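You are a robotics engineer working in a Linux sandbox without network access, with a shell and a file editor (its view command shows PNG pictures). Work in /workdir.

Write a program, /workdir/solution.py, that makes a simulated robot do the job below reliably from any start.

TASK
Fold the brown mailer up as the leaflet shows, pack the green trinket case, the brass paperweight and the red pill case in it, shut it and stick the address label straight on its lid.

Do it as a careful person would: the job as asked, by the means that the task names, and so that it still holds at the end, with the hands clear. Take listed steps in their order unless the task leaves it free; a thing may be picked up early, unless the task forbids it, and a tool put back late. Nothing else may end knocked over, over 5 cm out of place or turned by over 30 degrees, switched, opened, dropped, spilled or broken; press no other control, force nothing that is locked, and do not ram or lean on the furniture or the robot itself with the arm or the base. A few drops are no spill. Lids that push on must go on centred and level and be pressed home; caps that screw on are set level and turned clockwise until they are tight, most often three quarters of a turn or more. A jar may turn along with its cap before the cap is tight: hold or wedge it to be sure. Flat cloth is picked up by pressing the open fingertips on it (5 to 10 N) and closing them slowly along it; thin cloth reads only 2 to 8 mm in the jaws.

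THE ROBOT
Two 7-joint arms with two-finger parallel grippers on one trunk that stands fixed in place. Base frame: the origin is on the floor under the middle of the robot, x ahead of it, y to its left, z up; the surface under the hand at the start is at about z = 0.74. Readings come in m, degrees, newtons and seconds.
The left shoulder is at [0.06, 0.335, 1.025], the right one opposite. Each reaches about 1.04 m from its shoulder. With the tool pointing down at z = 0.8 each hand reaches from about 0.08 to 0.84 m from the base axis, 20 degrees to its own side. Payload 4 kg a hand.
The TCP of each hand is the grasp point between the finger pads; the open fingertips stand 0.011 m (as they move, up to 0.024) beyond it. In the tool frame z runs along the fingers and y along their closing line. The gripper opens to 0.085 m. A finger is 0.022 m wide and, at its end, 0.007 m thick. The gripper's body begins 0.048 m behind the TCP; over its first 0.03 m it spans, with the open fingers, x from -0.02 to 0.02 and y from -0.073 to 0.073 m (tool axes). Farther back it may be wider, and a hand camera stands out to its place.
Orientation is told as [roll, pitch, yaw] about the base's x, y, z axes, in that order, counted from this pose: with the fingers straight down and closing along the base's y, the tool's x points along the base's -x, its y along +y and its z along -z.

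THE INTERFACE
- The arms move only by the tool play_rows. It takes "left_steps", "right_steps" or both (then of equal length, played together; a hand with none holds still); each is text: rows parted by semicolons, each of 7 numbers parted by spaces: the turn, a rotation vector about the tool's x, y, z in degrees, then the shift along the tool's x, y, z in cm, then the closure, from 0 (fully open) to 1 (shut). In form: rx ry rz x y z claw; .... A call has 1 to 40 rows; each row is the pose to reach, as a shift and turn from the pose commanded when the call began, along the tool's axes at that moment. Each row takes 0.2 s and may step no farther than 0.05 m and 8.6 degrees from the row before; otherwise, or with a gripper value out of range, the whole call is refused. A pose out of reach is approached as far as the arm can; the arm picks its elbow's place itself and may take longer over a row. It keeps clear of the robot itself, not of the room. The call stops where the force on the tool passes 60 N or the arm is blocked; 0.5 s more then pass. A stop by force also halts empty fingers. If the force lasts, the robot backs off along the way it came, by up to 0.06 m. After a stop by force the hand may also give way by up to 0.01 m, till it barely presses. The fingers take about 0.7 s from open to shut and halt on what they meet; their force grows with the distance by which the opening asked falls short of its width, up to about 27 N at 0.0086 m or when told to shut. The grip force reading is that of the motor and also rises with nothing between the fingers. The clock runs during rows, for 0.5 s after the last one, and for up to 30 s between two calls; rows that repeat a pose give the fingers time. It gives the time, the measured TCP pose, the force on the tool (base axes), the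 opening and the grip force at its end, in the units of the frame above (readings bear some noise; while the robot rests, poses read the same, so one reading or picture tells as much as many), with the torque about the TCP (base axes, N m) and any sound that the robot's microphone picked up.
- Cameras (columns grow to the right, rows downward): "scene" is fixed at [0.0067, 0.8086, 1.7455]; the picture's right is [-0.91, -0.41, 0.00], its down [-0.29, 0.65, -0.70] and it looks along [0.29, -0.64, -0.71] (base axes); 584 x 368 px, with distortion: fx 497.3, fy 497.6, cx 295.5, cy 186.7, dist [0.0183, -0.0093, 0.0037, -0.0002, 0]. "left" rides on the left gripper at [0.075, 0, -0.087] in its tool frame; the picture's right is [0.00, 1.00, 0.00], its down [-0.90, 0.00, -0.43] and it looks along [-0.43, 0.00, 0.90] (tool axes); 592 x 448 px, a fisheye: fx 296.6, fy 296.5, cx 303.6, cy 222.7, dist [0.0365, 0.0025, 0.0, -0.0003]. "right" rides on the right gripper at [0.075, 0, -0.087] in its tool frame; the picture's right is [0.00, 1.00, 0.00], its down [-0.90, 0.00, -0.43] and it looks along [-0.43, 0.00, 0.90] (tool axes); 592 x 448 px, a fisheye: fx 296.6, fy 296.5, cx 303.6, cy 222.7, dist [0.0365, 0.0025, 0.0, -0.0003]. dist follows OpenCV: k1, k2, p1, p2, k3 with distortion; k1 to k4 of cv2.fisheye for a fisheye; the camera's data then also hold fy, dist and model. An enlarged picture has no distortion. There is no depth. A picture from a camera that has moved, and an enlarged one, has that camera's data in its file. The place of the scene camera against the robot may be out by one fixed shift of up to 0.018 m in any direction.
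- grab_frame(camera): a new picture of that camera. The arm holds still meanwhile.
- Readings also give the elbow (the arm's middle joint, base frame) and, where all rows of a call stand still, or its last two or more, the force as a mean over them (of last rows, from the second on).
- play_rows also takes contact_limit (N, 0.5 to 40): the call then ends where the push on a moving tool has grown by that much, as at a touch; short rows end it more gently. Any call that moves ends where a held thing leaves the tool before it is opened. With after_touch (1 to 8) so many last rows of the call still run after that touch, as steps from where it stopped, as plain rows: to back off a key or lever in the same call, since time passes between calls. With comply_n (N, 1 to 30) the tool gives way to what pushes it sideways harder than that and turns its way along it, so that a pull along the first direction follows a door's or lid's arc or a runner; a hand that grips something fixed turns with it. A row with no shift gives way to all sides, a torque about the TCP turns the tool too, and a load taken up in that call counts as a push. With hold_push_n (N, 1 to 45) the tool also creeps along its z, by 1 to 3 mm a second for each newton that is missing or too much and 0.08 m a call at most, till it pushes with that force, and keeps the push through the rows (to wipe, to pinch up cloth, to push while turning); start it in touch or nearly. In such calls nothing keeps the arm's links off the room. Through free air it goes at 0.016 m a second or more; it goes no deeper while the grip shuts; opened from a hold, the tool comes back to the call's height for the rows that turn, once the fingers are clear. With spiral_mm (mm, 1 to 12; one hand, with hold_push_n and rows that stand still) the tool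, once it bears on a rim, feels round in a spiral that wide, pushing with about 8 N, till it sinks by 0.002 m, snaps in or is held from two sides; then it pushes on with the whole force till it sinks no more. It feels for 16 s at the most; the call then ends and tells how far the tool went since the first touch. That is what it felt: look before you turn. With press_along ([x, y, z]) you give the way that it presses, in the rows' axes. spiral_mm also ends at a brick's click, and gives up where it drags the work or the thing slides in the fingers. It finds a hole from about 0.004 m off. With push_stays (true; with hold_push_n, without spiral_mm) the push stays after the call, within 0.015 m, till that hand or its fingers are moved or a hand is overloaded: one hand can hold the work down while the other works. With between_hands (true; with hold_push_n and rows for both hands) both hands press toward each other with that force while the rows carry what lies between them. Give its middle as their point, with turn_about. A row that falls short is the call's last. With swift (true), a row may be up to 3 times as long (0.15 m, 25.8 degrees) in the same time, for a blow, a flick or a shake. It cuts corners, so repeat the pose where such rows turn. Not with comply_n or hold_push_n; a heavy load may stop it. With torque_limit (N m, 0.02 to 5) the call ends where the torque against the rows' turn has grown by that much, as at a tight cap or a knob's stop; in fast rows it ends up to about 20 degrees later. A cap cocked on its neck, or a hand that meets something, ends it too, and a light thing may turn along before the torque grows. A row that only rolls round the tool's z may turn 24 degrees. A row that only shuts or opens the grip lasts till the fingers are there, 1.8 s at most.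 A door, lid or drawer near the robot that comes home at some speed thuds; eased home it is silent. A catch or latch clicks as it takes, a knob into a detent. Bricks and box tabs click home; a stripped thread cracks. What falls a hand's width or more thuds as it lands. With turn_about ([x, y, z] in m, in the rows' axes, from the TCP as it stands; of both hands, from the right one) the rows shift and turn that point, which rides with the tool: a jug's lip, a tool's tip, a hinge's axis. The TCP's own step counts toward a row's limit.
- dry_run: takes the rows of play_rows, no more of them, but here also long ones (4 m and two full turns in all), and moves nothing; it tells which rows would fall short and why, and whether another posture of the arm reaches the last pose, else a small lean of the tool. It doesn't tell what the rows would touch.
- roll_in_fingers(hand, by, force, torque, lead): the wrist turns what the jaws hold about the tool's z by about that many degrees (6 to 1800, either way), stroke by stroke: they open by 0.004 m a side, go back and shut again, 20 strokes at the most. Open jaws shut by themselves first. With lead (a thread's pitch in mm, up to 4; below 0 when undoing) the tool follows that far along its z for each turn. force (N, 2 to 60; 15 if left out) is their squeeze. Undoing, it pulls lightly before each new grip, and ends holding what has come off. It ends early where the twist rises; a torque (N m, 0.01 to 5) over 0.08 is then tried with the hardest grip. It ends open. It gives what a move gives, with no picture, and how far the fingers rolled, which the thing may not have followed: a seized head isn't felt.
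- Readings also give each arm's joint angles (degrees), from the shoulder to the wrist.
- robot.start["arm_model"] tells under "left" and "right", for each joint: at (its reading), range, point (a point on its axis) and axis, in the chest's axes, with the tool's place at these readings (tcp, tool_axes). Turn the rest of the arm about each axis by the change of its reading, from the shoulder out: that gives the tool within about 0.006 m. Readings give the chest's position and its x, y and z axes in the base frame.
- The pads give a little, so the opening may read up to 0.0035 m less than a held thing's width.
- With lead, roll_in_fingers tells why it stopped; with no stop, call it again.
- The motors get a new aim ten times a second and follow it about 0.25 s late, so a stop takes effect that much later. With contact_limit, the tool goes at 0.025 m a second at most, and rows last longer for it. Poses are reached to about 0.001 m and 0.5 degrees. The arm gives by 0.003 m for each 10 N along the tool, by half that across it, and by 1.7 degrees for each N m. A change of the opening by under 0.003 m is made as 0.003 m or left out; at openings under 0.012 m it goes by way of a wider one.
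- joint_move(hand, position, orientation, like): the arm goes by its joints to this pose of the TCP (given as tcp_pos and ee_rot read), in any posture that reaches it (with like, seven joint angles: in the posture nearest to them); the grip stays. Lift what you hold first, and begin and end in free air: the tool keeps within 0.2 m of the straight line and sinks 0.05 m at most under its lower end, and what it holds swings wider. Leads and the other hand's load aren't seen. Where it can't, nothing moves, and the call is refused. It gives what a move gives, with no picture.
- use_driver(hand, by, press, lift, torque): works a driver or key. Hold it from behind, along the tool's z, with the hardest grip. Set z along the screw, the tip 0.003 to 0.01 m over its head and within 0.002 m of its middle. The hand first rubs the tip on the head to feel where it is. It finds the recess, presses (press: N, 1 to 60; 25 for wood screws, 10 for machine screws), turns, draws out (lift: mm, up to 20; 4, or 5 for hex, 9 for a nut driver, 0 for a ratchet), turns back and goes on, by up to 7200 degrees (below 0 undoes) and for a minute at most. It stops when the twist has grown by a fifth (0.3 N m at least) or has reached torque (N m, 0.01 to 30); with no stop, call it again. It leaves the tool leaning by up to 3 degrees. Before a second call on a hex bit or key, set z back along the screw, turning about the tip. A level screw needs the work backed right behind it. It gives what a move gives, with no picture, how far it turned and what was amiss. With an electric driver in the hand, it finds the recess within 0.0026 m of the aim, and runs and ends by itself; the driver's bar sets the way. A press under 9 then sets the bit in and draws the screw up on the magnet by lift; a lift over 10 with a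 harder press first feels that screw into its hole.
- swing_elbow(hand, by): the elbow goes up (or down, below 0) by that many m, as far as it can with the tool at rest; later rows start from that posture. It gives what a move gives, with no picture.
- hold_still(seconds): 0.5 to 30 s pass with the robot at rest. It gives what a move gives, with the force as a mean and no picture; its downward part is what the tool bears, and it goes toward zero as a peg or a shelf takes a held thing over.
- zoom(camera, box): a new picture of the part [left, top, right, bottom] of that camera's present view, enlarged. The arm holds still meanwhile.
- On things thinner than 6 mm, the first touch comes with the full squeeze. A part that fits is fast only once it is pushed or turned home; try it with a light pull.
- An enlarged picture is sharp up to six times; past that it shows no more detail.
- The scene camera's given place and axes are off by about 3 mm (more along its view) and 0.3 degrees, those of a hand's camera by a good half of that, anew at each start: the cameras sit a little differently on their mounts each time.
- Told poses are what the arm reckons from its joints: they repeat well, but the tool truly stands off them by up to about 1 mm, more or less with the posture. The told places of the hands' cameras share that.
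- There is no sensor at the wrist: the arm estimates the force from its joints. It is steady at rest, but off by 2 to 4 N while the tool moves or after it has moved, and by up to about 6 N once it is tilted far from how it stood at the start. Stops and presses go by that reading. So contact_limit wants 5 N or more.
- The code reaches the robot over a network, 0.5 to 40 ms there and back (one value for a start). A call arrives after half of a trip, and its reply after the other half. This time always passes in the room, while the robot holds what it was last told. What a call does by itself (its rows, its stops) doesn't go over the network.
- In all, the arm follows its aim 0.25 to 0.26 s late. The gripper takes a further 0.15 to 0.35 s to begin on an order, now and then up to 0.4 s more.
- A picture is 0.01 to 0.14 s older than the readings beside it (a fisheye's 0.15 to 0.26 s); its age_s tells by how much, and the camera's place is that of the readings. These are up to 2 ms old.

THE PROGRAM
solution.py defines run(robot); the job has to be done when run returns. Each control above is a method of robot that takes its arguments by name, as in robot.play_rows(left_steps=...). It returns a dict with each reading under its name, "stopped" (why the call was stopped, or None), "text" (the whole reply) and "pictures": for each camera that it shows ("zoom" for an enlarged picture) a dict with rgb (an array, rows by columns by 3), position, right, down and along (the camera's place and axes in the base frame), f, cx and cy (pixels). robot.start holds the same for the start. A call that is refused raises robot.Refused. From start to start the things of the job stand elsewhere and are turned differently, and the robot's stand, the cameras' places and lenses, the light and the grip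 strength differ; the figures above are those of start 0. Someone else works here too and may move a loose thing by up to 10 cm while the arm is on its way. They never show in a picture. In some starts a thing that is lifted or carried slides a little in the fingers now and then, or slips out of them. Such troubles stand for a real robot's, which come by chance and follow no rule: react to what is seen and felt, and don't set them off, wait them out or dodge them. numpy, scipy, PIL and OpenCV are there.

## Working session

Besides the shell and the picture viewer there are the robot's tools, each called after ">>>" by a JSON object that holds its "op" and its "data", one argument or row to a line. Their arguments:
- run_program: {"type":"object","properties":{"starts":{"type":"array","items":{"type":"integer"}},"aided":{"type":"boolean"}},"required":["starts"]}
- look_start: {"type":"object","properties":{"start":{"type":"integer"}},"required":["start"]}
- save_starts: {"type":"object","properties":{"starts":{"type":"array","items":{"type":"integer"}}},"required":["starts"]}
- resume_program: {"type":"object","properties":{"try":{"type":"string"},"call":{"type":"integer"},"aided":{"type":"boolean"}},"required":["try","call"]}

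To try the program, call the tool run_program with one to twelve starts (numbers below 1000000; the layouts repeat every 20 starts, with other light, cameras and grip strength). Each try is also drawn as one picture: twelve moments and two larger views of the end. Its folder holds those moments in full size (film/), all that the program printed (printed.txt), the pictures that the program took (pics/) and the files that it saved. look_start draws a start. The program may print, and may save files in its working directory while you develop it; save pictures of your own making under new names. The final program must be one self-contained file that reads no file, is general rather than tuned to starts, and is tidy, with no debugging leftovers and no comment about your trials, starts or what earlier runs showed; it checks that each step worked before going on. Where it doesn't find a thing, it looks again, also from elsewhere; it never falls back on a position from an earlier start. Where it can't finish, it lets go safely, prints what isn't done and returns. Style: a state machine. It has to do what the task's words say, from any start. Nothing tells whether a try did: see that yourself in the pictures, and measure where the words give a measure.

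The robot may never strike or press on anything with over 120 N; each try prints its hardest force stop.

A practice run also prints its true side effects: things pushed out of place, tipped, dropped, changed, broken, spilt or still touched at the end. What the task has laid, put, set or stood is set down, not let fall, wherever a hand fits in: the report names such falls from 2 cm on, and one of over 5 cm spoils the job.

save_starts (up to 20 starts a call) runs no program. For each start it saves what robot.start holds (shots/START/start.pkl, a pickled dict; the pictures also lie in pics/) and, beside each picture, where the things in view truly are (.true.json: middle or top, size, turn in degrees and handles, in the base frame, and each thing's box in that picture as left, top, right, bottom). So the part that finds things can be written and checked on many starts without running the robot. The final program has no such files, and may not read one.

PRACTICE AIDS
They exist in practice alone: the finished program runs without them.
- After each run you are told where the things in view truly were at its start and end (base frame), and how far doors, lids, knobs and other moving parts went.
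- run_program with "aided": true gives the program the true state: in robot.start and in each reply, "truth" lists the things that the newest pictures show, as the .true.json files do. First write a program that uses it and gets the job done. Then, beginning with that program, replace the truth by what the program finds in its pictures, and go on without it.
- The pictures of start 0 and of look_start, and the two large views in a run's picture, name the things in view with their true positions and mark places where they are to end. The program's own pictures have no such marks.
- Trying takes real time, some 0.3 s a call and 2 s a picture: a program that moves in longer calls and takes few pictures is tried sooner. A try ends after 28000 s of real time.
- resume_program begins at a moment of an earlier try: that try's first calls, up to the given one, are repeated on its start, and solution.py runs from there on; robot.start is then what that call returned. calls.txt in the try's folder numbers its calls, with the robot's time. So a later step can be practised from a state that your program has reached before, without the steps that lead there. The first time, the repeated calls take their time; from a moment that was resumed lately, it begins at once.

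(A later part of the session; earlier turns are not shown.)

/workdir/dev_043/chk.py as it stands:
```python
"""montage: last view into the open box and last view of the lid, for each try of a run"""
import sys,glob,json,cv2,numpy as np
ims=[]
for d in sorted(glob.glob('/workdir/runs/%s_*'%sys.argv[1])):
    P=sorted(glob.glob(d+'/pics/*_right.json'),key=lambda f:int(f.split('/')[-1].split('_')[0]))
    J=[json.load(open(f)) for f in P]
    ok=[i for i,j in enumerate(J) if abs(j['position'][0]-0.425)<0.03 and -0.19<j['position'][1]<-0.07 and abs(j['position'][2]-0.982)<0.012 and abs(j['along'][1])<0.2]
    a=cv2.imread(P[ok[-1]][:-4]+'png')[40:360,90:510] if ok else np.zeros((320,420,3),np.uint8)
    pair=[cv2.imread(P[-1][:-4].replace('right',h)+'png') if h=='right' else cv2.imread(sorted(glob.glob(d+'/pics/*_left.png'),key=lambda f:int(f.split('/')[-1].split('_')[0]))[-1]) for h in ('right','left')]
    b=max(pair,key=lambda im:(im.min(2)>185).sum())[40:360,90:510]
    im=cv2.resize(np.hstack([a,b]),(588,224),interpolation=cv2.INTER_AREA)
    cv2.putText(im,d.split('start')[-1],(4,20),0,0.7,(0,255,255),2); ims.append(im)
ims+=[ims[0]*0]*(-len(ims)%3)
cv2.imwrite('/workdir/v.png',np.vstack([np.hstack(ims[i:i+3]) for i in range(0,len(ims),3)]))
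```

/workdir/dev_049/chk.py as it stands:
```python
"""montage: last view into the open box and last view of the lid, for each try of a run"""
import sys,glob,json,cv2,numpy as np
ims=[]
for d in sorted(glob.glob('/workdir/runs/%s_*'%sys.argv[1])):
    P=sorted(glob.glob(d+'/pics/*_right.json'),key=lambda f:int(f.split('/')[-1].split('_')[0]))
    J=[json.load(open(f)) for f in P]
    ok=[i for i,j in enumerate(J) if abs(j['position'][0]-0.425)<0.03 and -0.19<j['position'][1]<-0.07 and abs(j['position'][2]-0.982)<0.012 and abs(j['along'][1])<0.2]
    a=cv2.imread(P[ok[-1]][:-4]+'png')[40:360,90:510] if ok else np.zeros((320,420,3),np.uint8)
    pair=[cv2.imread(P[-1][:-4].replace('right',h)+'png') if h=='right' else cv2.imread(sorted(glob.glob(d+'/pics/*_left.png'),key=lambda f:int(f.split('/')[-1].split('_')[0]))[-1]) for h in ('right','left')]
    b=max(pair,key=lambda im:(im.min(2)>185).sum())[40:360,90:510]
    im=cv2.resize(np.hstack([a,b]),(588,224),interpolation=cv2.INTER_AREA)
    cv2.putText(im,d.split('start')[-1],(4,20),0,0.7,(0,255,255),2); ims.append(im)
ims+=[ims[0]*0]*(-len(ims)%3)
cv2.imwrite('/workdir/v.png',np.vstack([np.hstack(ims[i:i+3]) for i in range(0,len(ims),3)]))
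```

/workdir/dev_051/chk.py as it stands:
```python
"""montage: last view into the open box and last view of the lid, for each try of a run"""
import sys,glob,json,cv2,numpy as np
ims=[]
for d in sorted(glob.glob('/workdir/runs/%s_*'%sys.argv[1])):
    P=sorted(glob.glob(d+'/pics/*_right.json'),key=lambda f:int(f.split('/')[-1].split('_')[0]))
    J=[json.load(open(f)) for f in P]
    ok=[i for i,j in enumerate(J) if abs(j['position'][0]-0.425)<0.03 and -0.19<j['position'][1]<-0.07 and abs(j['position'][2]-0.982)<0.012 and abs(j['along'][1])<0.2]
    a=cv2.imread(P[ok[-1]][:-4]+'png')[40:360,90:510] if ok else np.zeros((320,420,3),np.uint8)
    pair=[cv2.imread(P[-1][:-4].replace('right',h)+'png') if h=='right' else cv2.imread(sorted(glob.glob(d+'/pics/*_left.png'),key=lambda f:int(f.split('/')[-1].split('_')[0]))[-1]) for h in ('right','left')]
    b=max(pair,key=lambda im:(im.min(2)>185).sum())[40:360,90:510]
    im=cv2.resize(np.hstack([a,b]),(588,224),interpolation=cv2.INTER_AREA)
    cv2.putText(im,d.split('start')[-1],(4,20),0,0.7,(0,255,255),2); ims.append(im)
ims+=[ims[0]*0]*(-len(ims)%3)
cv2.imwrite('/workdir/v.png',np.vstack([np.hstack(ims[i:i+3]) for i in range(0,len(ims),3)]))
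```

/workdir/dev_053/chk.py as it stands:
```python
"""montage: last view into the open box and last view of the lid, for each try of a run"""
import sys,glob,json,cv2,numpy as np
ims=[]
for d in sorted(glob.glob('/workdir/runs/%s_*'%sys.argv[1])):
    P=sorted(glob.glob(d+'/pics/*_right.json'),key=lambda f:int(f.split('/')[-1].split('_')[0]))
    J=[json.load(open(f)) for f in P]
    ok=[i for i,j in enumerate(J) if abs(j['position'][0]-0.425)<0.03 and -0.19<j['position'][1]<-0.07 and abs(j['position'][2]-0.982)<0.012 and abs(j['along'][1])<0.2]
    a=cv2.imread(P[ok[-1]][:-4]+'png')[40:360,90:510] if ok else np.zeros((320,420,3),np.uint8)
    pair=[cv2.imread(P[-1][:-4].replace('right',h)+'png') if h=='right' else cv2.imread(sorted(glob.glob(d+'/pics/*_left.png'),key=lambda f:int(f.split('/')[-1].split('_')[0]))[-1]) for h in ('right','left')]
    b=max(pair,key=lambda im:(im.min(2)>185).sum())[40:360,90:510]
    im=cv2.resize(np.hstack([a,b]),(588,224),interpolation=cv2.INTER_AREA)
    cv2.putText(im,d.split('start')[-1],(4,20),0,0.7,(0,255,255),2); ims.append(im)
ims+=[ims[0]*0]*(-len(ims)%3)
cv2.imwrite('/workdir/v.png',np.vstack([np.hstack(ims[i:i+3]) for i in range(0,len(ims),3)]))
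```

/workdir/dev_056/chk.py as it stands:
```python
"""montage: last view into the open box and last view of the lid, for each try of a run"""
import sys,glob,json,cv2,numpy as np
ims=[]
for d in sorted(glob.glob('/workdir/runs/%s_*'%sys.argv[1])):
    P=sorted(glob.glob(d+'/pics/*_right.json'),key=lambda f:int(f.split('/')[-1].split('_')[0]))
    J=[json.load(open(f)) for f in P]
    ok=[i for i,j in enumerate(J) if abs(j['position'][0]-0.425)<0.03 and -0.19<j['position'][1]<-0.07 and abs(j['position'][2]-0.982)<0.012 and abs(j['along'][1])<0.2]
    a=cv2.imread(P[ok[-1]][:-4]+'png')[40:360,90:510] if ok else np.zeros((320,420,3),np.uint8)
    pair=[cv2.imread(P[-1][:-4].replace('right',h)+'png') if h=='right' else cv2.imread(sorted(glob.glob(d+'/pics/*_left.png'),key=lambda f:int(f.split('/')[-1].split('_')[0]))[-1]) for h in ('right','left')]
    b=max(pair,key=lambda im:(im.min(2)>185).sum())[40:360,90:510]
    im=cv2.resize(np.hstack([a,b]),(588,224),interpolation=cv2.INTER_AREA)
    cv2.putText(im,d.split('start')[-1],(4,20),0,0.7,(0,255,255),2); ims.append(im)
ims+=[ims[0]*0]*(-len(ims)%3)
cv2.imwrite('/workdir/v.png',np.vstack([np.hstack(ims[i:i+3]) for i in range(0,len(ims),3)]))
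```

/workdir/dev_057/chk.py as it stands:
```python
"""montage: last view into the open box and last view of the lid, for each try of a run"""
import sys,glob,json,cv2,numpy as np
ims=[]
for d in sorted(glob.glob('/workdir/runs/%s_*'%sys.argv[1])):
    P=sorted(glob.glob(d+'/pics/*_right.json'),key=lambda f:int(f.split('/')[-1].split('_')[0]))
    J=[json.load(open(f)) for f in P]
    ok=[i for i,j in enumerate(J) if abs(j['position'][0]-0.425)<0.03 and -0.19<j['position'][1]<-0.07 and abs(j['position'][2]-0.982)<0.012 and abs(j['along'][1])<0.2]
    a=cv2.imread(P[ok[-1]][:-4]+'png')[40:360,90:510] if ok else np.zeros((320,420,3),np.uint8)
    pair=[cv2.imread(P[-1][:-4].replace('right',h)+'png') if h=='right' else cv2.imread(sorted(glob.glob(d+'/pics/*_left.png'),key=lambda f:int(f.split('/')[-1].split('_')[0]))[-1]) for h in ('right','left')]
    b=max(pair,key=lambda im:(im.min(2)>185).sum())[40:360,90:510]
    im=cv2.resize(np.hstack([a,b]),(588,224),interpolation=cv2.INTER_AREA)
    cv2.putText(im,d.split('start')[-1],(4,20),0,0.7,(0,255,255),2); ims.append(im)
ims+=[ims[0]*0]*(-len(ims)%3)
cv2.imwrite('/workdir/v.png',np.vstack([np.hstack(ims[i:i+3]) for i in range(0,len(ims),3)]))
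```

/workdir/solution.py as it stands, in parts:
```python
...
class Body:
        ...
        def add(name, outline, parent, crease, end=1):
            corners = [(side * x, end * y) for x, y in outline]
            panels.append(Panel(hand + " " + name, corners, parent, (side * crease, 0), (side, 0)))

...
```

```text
truly, parts that move: brown mailer front wall turns from 90 (shut) to 0 (open) degrees: 0 at the start, 0 to 159.6 on the way, 89.4 at the end; brown mailer left outer wall turns from 90 (shut) to 0 (open) degrees: -0 at the start, -0.1 to 90.5 on the way, 89.5 at the end; brown mailer left front ear turns from 90 (shut) to 0 (open) degrees: -0 at the start, -73.9 to 150.8 on the way, 89.5 at the end; brown mailer left wall top turns from 90 (shut) to 0 (open) degrees: 0 at the start, 0 to 92.2 on the way, 89.5 at the end; brown mailer back wall turns from 90 (shut) to 0 (open) degrees: -0 at the start, -0 to 151.5 on the way, 90.9 at the end; brown mailer left back ear turns from 90 (shut) to 0 (open) degrees: 0 at the start, -41.5 to 150 on the way, 89.5 at the end; brown mailer left inner wall turns from 90 (shut) to 0 (open) degrees: 0 at the start, 0 to 127.7 on the way, 89.8 at the end; brown mailer right front ear turns from 90 (shut) to 0 (open) degrees: -0 at the start, -73.9 to 151.5 on the way, 89.5 at the end
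Could not lay the blank out: a move ended early (stopped in row 2 (right hand): the held thing left the tool; the commanded pose is now the measured one).
Could not lay the blank out: the brass paperweight is not in the fingers.
The mailer is packed and shut; the label lies 0.5 degrees askew.

start 193: the program ran to its end; ended at 805 s after 471 calls; force stops 0; side effects: none; picture: runs/059_start193/film.png
truly, at the start (base frame, m): brown mailer middle [0.565, 0.031, 0.741], turned -83.0 degrees; green trinket case middle [0.709, -0.298, 0.748], turned -13.0 degrees; brown mailer inside top [0.569, 0.032, 0.743], turned -83.0 degrees; brass paperweight middle [0.616, -0.246, 0.748], turned 73.0 degrees; red pill case middle [0.436, -0.376, 0.749], turned 5.0 degrees; address label middle [0.605, 0.348, 0.815], turned -113.0 degrees; brown mailer left outer wall middle [0.55, 0.163, 0.741], turned to -0.0 degrees (shut 90.0, open 0.0); brown mailer left front ear middle [0.467, 0.146, 0.741], turned to -0.0 degrees (shut 90.0, open 0.0); brown mailer left wall top middle [0.546, 0.195, 0.741], turned to 0.0 degrees (shut 90.0, open 0.0); brown mailer front wall middle [0.481, 0.022, 0.741], turned to 0.0 degrees (shut 90.0, open 0.0); brown mailer left inner wall middle [0.543, 0.227, 0.741], turned to 0.0 degrees (shut 90.0, open 0.0); brown mailer left back ear middle [0.634, 0.165, 0.741], turned to 0.0 degrees (shut 90.0, open 0.0); brown mailer back wall middle [0.65, 0.041, 0.741], turned to -0.0 degrees (shut 90.0, open 0.0); brown mailer left lid wing middle [0.721, 0.164, 0.741], turned to 0.0 degrees (shut 90.0, open 0.0); brown mailer lid middle [0.734, 0.051, 0.741], turned to -0.0 degrees (shut 90.0, open 0.0); label dispenser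 middle [0.674, 0.319, 0.782], turned -113.0 degrees
truly, at the end (base frame, m): brown mailer middle [0.514, -0.09, 0.741], turned -88.0 degrees; address label middle [0.517, -0.108, 0.799], turned -88.0 degrees; brown mailer right wall top middle [0.518, -0.19, 0.799], turned to 91.0 degrees (shut 90.0, open 0.0); brown mailer lid middle [0.515, -0.09, 0.797], turned to 91.5 degrees (shut 90.0, open 0.0); brown mailer right lid wing middle [0.518, -0.178, 0.776], turned to 98.9 degrees (shut 90.0, open 0.0); brown mailer left wall top middle [0.511, 0.01, 0.8], turned to 88.8 degrees (shut 90.0, open 0.0); brown mailer right inner wall middle [0.517, -0.186, 0.771], turned to 88.3 degrees (shut 90.0, open 0.0); brown mailer right outer wall middle [0.518, -0.193, 0.771], turned to 89.5 degrees (shut 90.0, open 0.0); brown mailer back wall middle [0.57, -0.088, 0.771], turned to 90.9 degrees (shut 90.0, open 0.0); brown mailer left outer wall middle [0.511, 0.014, 0.771], turned to 89.5 degrees (shut 90.0, open 0.0); brown mailer left lid wing middle [0.512, 0.0, 0.776], turned to 94.9 degrees (shut 90.0, open 0.0); brown mailer left inner wall middle [0.511, 0.007, 0.771], turned to 90.5 degrees (shut 90.0, open 0.0); brown mailer tuck flap middle [0.461, -0.091, 0.769], turned to 88.0 degrees (shut 90.0, open 0.0); brown mailer front wall middle [0.458, -0.092, 0.77], turned to 89.4 degrees (shut 90.0, open 0.0); label dispenser middle [0.674, 0.319, 0.782], turned -113.0 degrees
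truly, parts that move: brown mailer left outer wall turns from 90 (shut) to 0 (open) degrees: -0 at the start, -0.1 to 90.5 on the way, 89.5 at the end; brown mailer left front ear turns from 90 (shut) to 0 (open) degrees: -0 at the start, -73.4 to 149.8 on the way, 89.5 at the end; brown mailer left wall top turns from 90 (shut) to 0 (open) degrees: 0 at the start, 0 to 92.6 on the way, 88.8 at the end; brown mailer front wall turns from 90 (shut) to 0 (open) degrees: 0 at the start, 0 to 159.4 on the way, 89.4 at the end; brown mailer left inner wall turns from 90 (shut) to 0 (open) degrees: 0 at the start, 0 to 127.5 on the way, 90.5 at the end; brown mailer left back ear turns from 90 (shut) to 0 (open) degrees: 0 at the start, -40.9 to 149.1 on the way, 89.5 at the end; brown mailer back wall turns from 90 (shut) to 0 (open) degrees: -0 at the start, -0 to 151.3 on the way, 90.9 at the end; brown mailer left lid wing turns from 90 (shut) to 0 (open) degrees: 0 at the start, 0 to 166.5 on the way, 94.9 at the end
Could not lay the blank out: a move ended early (stopped in row 1 (right hand): the held thing left the tool; the commanded pose is now the measured one).
Could not lay the blank out: the red pill case is not in the fingers.
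The mailer is packed and shut; the label lies 0.5 degrees askew.

start 194: the program ran to its end; ended at 755 s after 452 calls; force stops 0; side effects: none; picture: runs/059_start194/film.png
truly, at the start (base frame, m): brown mailer middle [0.45, 0.023, 0.741], turned -109.0 degrees; green trinket case middle [0.466, -0.235, 0.748], turned -173.0 degrees; brown mailer inside top [0.453, 0.022, 0.743], turned -109.0 degrees; brass paperweight middle [0.539, -0.324, 0.748], turned 31.0 degrees; red pill case middle [0.718, -0.199, 0.749], turned 92.0 degrees; address label middle [0.635, 0.259, 0.815], turned -77.0 degrees; brown mailer left back ear middle [0.569, 0.115, 0.741], turned to 0.0 degrees (shut 90.0, open 0.0); brown mailer left outer wall middle [0.492, 0.149, 0.741], turned to -0.0 degrees (shut 90.0, open 0.0); brown mailer left wall top middle [0.502, 0.18, 0.741], turned to 0.0 degrees (shut 90.0, open 0.0); brown mailer left inner wall middle [0.512, 0.21, 0.741], turned to 0.0 degrees (shut 90.0, open 0.0); brown mailer back wall middle [0.531, -0.004, 0.741], turned to -0.0 degrees (shut 90.0, open 0.0); brown mailer left lid wing middle [0.647, 0.076, 0.741], turned to 0.0 degrees (shut 90.0, open 0.0); brown mailer left front ear middle [0.41, 0.169, 0.741], turned to -0.0 degrees (shut 90.0, open 0.0); brown mailer lid middle [0.61, -0.031, 0.741], turned to -0.0 degrees (shut 90.0, open 0.0); brown mailer front wall middle [0.369, 0.051, 0.741], turned to 0.0 degrees (shut 90.0, open 0.0); label dispenser middle [0.707, 0.276, 0.782], turned -77.0 degrees
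truly, at the end (base frame, m): brown mailer middle [0.514, -0.091, 0.741], turned -87.0 degrees; address label middle [0.517, -0.11, 0.799], turned -87.0 degrees; brown mailer right wall top middle [0.519, -0.191, 0.799], turned to 91.2 degrees (shut 90.0, open 0.0); brown mailer lid middle [0.515, -0.091, 0.797], turned to 91.5 degrees (shut 90.0, open 0.0); brown mailer right lid wing middle [0.519, -0.181, 0.776], turned to 96.0 degrees (shut 90.0, open 0.0); brown mailer left wall top middle [0.509, 0.009, 0.8], turned to 88.6 degrees (shut 90.0, open 0.0); brown mailer right inner wall middle [0.519, -0.187, 0.771], turned to 88.1 degrees (shut 90.0, open 0.0); brown mailer right outer wall middle [0.519, -0.194, 0.771], turned to 89.5 degrees (shut 90.0, open 0.0); brown mailer back wall middle [0.57, -0.088, 0.771], turned to 90.9 degrees (shut 90.0, open 0.0); brown mailer left outer wall middle [0.509, 0.012, 0.771], turned to 89.5 degrees (shut 90.0, open 0.0); brown mailer left lid wing middle [0.511, -0.001, 0.776], turned to 95.1 degrees (shut 90.0, open 0.0); brown mailer left inner wall middle [0.51, 0.005, 0.771], turned to 90.7 degrees (shut 90.0, open 0.0); brown mailer tuck flap middle [0.461, -0.094, 0.769], turned to 88.0 degrees (shut 90.0, open 0.0); brown mailer front wall middle [0.458, -0.094, 0.77], turned to 89.4 degrees (shut 90.0, open 0.0); label dispenser middle [0.707, 0.276, 0.782], turned -77.0 degrees; mailer leaflet middle [0.911, -0.045, 0.873], turned -79.0 degrees
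truly, parts that move: brown mailer left back ear turns from 90 (shut) to 0 (open) degrees: 0 at the start, -41.8 to 147.8 on the way, 89.5 at the end; brown mailer left outer wall turns from 90 (shut) to 0 (open) degrees: -0 at the start, -0.1 to 90.5 on the way, 89.5 at the end; brown mailer left wall top turns from 90 (shut) to 0 (open) degrees: 0 at the start, 0 to 91.1 on the way, 88.6 at the end; brown mailer left inner wall turns from 90 (shut) to 0 (open) degrees: 0 at the start, -0.1 to 127.4 on the way, 90.7 at the end; brown mailer back wall turns from 90 (shut) to 0 (open) degrees: -0 at the start, -0 to 151.6 on the way, 90.9 at the end; brown mailer left lid wing turns from 90 (shut) to 0 (open) degrees: 0 at the start, 0 to 166.5 on the way, 95.1 at the end; brown mailer left front ear turns from 90 (shut) to 0 (open) degrees: -0 at the start, -74.3 to 149.5 on the way, 89.5 at the end; brown mailer lid turns from 90 (shut) to 0 (open) degrees: -0 at the start, -17.4 to 91.5 on the way, 91.5 at the end
Could not pack the paperweight: the brass paperweight is not in the fingers.
The mailer is packed and shut; the label lies 0.2 degrees askew.

start 195: the program ran to its end; ended at 770 s after 449 calls; force stops 0; side effects: none; picture: runs/059_start195/film.png
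truly, at the start (base frame, m): brown mailer middle [0.482, 0.016, 0.741], turned -90.0 degrees; green trinket case middle [0.529, -0.37, 0.748], turned -72.0 degrees; brown mailer inside top [0.486, 0.016, 0.743], turned -90.0 degrees; brass paperweight middle [0.67, -0.165, 0.748], turned -21.0 degrees; red pill case middle [0.392, -0.294, 0.749], turned -93.0 degrees; address label middle [0.564, 0.278, 0.815], turned -63.0 degrees; brown mailer left outer wall middle [0.482, 0.149, 0.741], turned to -0.0 degrees (shut 90.0, open 0.0); brown mailer left back ear middle [0.566, 0.141, 0.741], turned to 0.0 degrees (shut 90.0, open 0.0); brown mailer left wall top middle [0.482, 0.181, 0.741], turned to 0.0 degrees (shut 90.0, open 0.0); brown mailer left inner wall middle [0.483, 0.213, 0.741], turned to 0.0 degrees (shut 90.0, open 0.0); brown mailer left front ear middle [0.398, 0.141, 0.741], turned to -0.0 degrees (shut 90.0, open 0.0); brown mailer left lid wing middle [0.652, 0.129, 0.741], turned to 0.0 degrees (shut 90.0, open 0.0); brown mailer back wall middle [0.567, 0.016, 0.741], turned to -0.0 degrees (shut 90.0, open 0.0); label dispenser middle [0.63, 0.312, 0.782], turned -63.0 degrees; brown mailer front wall middle [0.396, 0.017, 0.741], turned to 0.0 degrees (shut 90.0, open 0.0); brown mailer lid middle [0.651, 0.015, 0.741], turned to -0.0 degrees (shut 90.0, open 0.0)
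truly, at the end (base frame, m): brown mailer middle [0.525, -0.071, 0.741], turned -86.0 degrees; address label middle [0.531, -0.088, 0.799], turned -85.0 degrees; brown mailer right wall top middle [0.533, -0.171, 0.799], turned to 91.0 degrees (shut 90.0, open 0.0); brown mailer lid middle [0.526, -0.071, 0.797], turned to 91.5 degrees (shut 90.0, open 0.0); brown mailer left wall top middle [0.518, 0.029, 0.8], turned to 86.1 degrees (shut 90.0, open 0.0); brown mailer right lid wing middle [0.533, -0.161, 0.776], turned to 93.0 degrees (shut 90.0, open 0.0); brown mailer right inner wall middle [0.532, -0.167, 0.771], turned to 88.3 degrees (shut 90.0, open 0.0); brown mailer right outer wall middle [0.533, -0.174, 0.771], turned to 89.5 degrees (shut 90.0, open 0.0); brown mailer left outer wall middle [0.518, 0.033, 0.771], turned to 89.5 degrees (shut 90.0, open 0.0); brown mailer left lid wing middle [0.519, 0.019, 0.776], turned to 96.2 degrees (shut 90.0, open 0.0); brown mailer left inner wall middle [0.518, 0.025, 0.771], turned to 93.2 degrees (shut 90.0, open 0.0); brown mailer back wall middle [0.581, -0.067, 0.771], turned to 90.9 degrees (shut 90.0, open 0.0); brown mailer tuck flap middle [0.472, -0.075, 0.769], turned to 88.0 degrees (shut 90.0, open 0.0); brown mailer front wall middle [0.469, -0.075, 0.77], turned to 89.4 degrees (shut 90.0, open 0.0); label dispenser middle [0.63, 0.312, 0.782], turned -63.0 degrees; mailer leaflet middle [0.902, -0.12, 0.873], turned -101.0 degrees
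truly, parts that move: brown mailer left outer wall turns from 90 (shut) to 0 (open) degrees: -0 at the start, -0.1 to 90.5 on the way, 89.5 at the end; brown mailer left back ear turns from 90 (shut) to 0 (open) degrees: 0 at the start, -42.2 to 147.4 on the way, 89.5 at the end; brown mailer left wall top turns from 90 (shut) to 0 (open) degrees: 0 at the start, 0 to 90.1 on the way, 86.1 at the end; brown mailer left inner wall turns from 90 (shut) to 0 (open) degrees: 0 at the start, 0 to 124.2 on the way, 93.2 at the end; brown mailer left front ear turns from 90 (shut) to 0 (open) degrees: -0 at the start, -74.8 to 150.8 on the way, 89.5 at the end; brown mailer left lid wing turns from 90 (shut) to 0 (open) degrees: 0 at the start, 0 to 166.5 on the way, 96.2 at the end; brown mailer back wall turns from 90 (shut) to 0 (open) degrees: -0 at the start, -0 to 151.7 on the way, 90.9 at the end; brown mailer front wall turns from 90 (shut) to 0 (open) degrees: 0 at the start, 0 to 159.9 on the way, 89.4 at the end
The mailer is packed and shut; the label lies 1.9 degrees askew.

start 196: the program ran to its end; ended at 786 s after 453 calls; force stops 0; side effects: none; picture: runs/059_start196/film.png
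truly, at the start (base frame, m): brown mailer middle [0.486, -0.059, 0.741], turned -73.0 degrees; green trinket case middle [0.631, -0.354, 0.748], turned -19.0 degrees; brown mailer inside top [0.49, -0.058, 0.743], turned -73.0 degrees; brass paperweight middle [0.518, -0.333, 0.748], turned -115.0 degrees; red pill case middle [0.417, -0.387, 0.749], turned -171.0 degrees; address label middle [0.563, 0.251, 0.815], turned -73.0 degrees; brown mailer right inner wall middle [0.544, -0.247, 0.741], turned to 0.0 degrees (shut 90.0, open 0.0); brown mailer left front ear middle [0.369, 0.035, 0.741], turned to -0.0 degrees (shut 90.0, open 0.0); brown mailer right wall top middle [0.535, -0.217, 0.741], turned to 0.0 degrees (shut 90.0, open 0.0); brown mailer left outer wall middle [0.447, 0.067, 0.741], turned to -0.0 degrees (shut 90.0, open 0.0); brown mailer front wall middle [0.404, -0.084, 0.741], turned to 0.0 degrees (shut 90.0, open 0.0); brown mailer left wall top middle [0.437, 0.098, 0.741], turned to 0.0 degrees (shut 90.0, open 0.0); brown mailer right front ear middle [0.442, -0.203, 0.741], turned to -0.0 degrees (shut 90.0, open 0.0); brown mailer right outer wall middle [0.525, -0.186, 0.741], turned to -0.0 degrees (shut 90.0, open 0.0); brown mailer left inner wall middle [0.428, 0.129, 0.741], turned to 0.0 degrees (shut 90.0, open 0.0); brown mailer left back ear middle [0.529, 0.085, 0.741], turned to 0.0 degrees (shut 90.0, open 0.0)
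truly, at the end (base frame, m): brown mailer middle [0.523, -0.073, 0.741], turned -87.0 degrees; address label middle [0.528, -0.091, 0.799], turned -86.0 degrees; brown mailer right wall top middle [0.529, -0.173, 0.799], turned to 91.2 degrees (shut 90.0, open 0.0); brown mailer lid middle [0.524, -0.073, 0.797], turned to 91.5 degrees (shut 90.0, open 0.0); brown mailer right lid wing middle [0.529, -0.162, 0.776], turned to 96.0 degrees (shut 90.0, open 0.0); brown mailer left wall top middle [0.518, 0.027, 0.8], turned to 87.6 degrees (shut 90.0, open 0.0); brown mailer right inner wall middle [0.529, -0.169, 0.771], turned to 88.1 degrees (shut 90.0, open 0.0); brown mailer right outer wall middle [0.529, -0.176, 0.771], turned to 89.5 degrees (shut 90.0, open 0.0); brown mailer left outer wall middle [0.517, 0.031, 0.771], turned to 89.5 degrees (shut 90.0, open 0.0); brown mailer back wall middle [0.579, -0.069, 0.771], turned to 90.9 degrees (shut 90.0, open 0.0); brown mailer left lid wing middle [0.519, 0.017, 0.776], turned to 96.7 degrees (shut 90.0, open 0.0); brown mailer left inner wall middle [0.518, 0.024, 0.771], turned to 91.7 degrees (shut 90.0, open 0.0); brown mailer tuck flap middle [0.47, -0.076, 0.769], turned to 88.1 degrees (shut 90.0, open 0.0); brown mailer front wall middle [0.467, -0.076, 0.77], turned to 89.4 degrees (shut 90.0, open 0.0); label dispenser middle [0.634, 0.273, 0.782], turned -73.0 degrees; mailer leaflet middle [0.913, -0.034, 0.873], turned -78.0 degrees
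truly, parts that move: brown mailer right inner wall turns from 90 (shut) to 0 (open) degrees: 0 at the start, 0 to 128.8 on the way, 88.1 at the end; brown mailer left front ear turns from 90 (shut) to 0 (open) degrees: -0 at the start, -73.5 to 152.7 on the way, 89.5 at the end; brown mailer right wall top turns from 90 (shut) to 0 (open) degrees: 0 at the start, 0 to 94 on the way, 91.2 at the end; brown mailer left outer wall turns from 90 (shut) to 0 (open) degrees: -0 at the start, -0.1 to 90.5 on the way, 89.5 at the end; brown mailer front wall turns from 90 (shut) to 0 (open) degrees: 0 at the start, 0 to 159.5 on the way, 89.4 at the end; brown mailer left wall top turns from 90 (shut) to 0 (open) degrees: 0 at the start, 0 to 92.1 on the way, 87.6 at the end; brown mailer right front ear turns from 90 (shut) to 0 (open) degrees: -0 at the start, -73.5 to 150.3 on the way, 89.5 at the end; brown mailer right outer wall turns from 90 (shut) to 0 (open) degrees: -0 at the start, -0 to 90.5 on the way, 89.5 at the end
The mailer is packed and shut; the label lies 1.2 degrees askew.
```

```bash
cd /workdir; python3 dev/chk.py 059; python3 - <<'EOF'
import glob
for d in sorted(glob.glob('runs/059_*')):
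    n=sorted(int(f.split('/')[-1].split('_')[0]) for f in glob.glob(d+'/pics/*.png') if 'scene' not in f)
    print(d[-3:],[k for k in n if k>400 and k-1 not in n and k+1 not in n],end=' | ')
print()
a=b=0;T=set()
for d in sorted(glob.glob('runs/058_*')+glob.glob('runs/059_*')):
    for l in open(d+'/printed.txt'):
        if 'held thing left' in l: a+=1;T.add(d[-3:])
        elif 'not in the fingers' in l: b+=1;T.add(d[-3:])
        elif 'Could not' in l or 'Not done' in l: print(d[-3:],l.strip())
print('slips',a,'not in fingers',b,len(T),sorted(T))
EOF
cmp solution.py dev_058/solution.py && echo same
```

```text
154 [459, 462, 467, 470] | 156 [468, 471, 476] | 177 [449, 452, 457] | 178 [438, 441, 446] | 179 [465, 468, 473] | 182 [464, 467, 472] | 184 [439, 442, 447] | 192 [488, 491, 496] | 193 [474, 477, 482] | 194 [455, 458, 463] | 195 [451, 454, 459] | 196 [453, 456, 461, 464] | 
163 Could not make room on the left: the mailer has moved.
174 Could not raise the front wall: the front wall stands at 10 degrees.
slips 8 not in fingers 7 12 ['154', '156', '163', '165', '167', '169', '170', '176', '182', '192', '193', '194']
same
```

View /workdir/v.png

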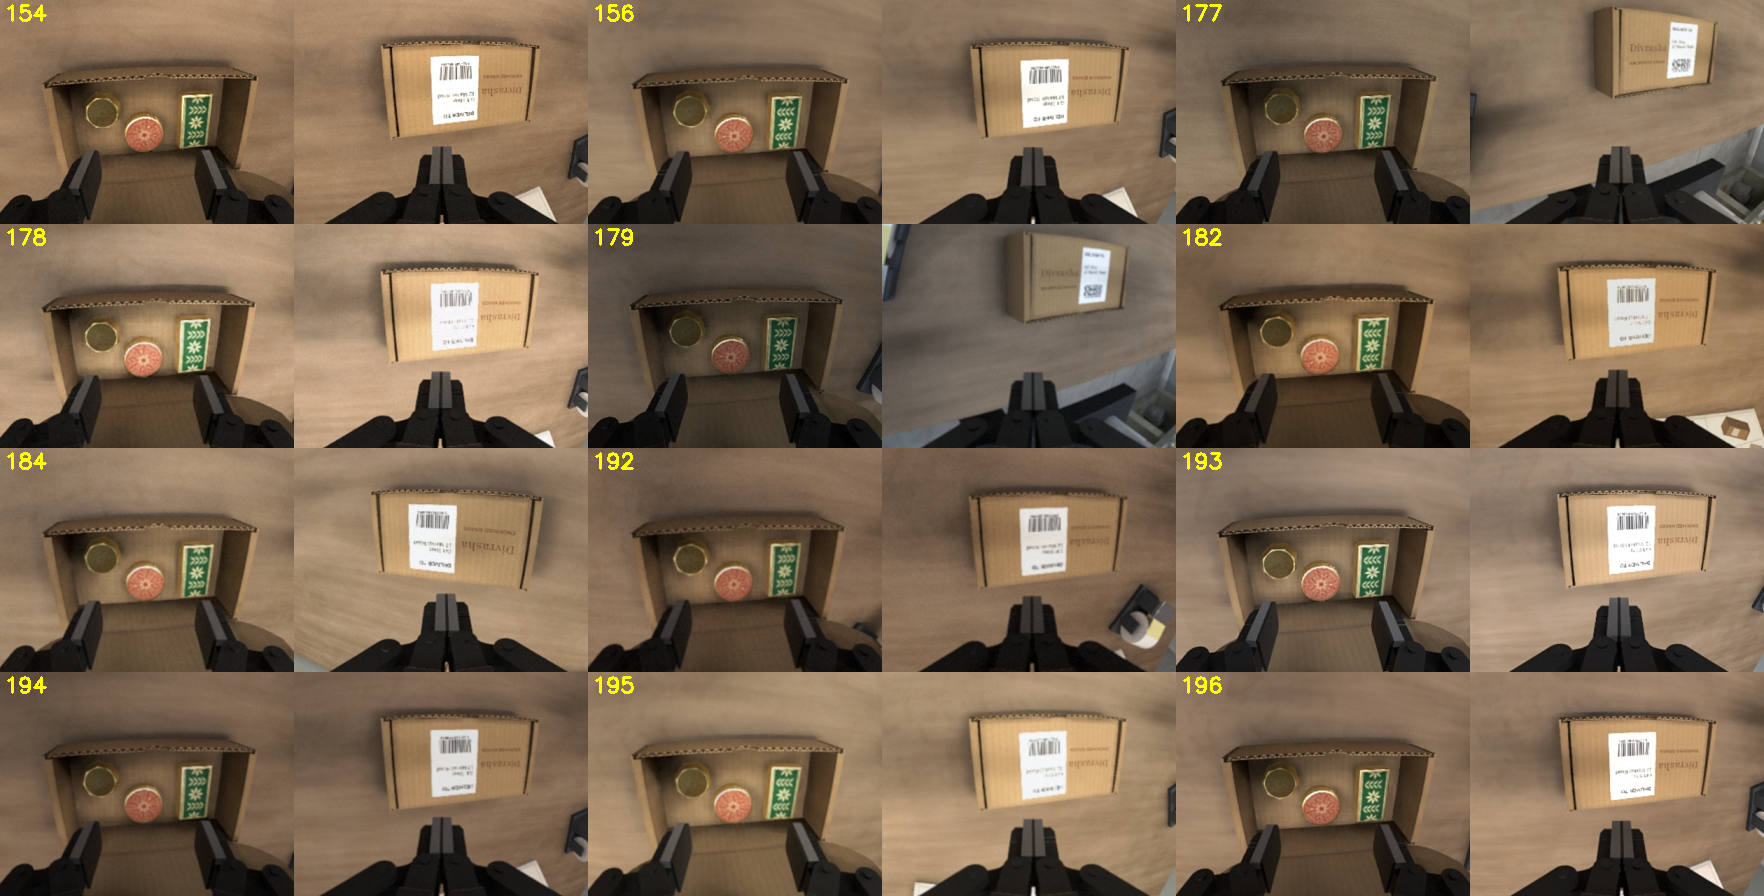

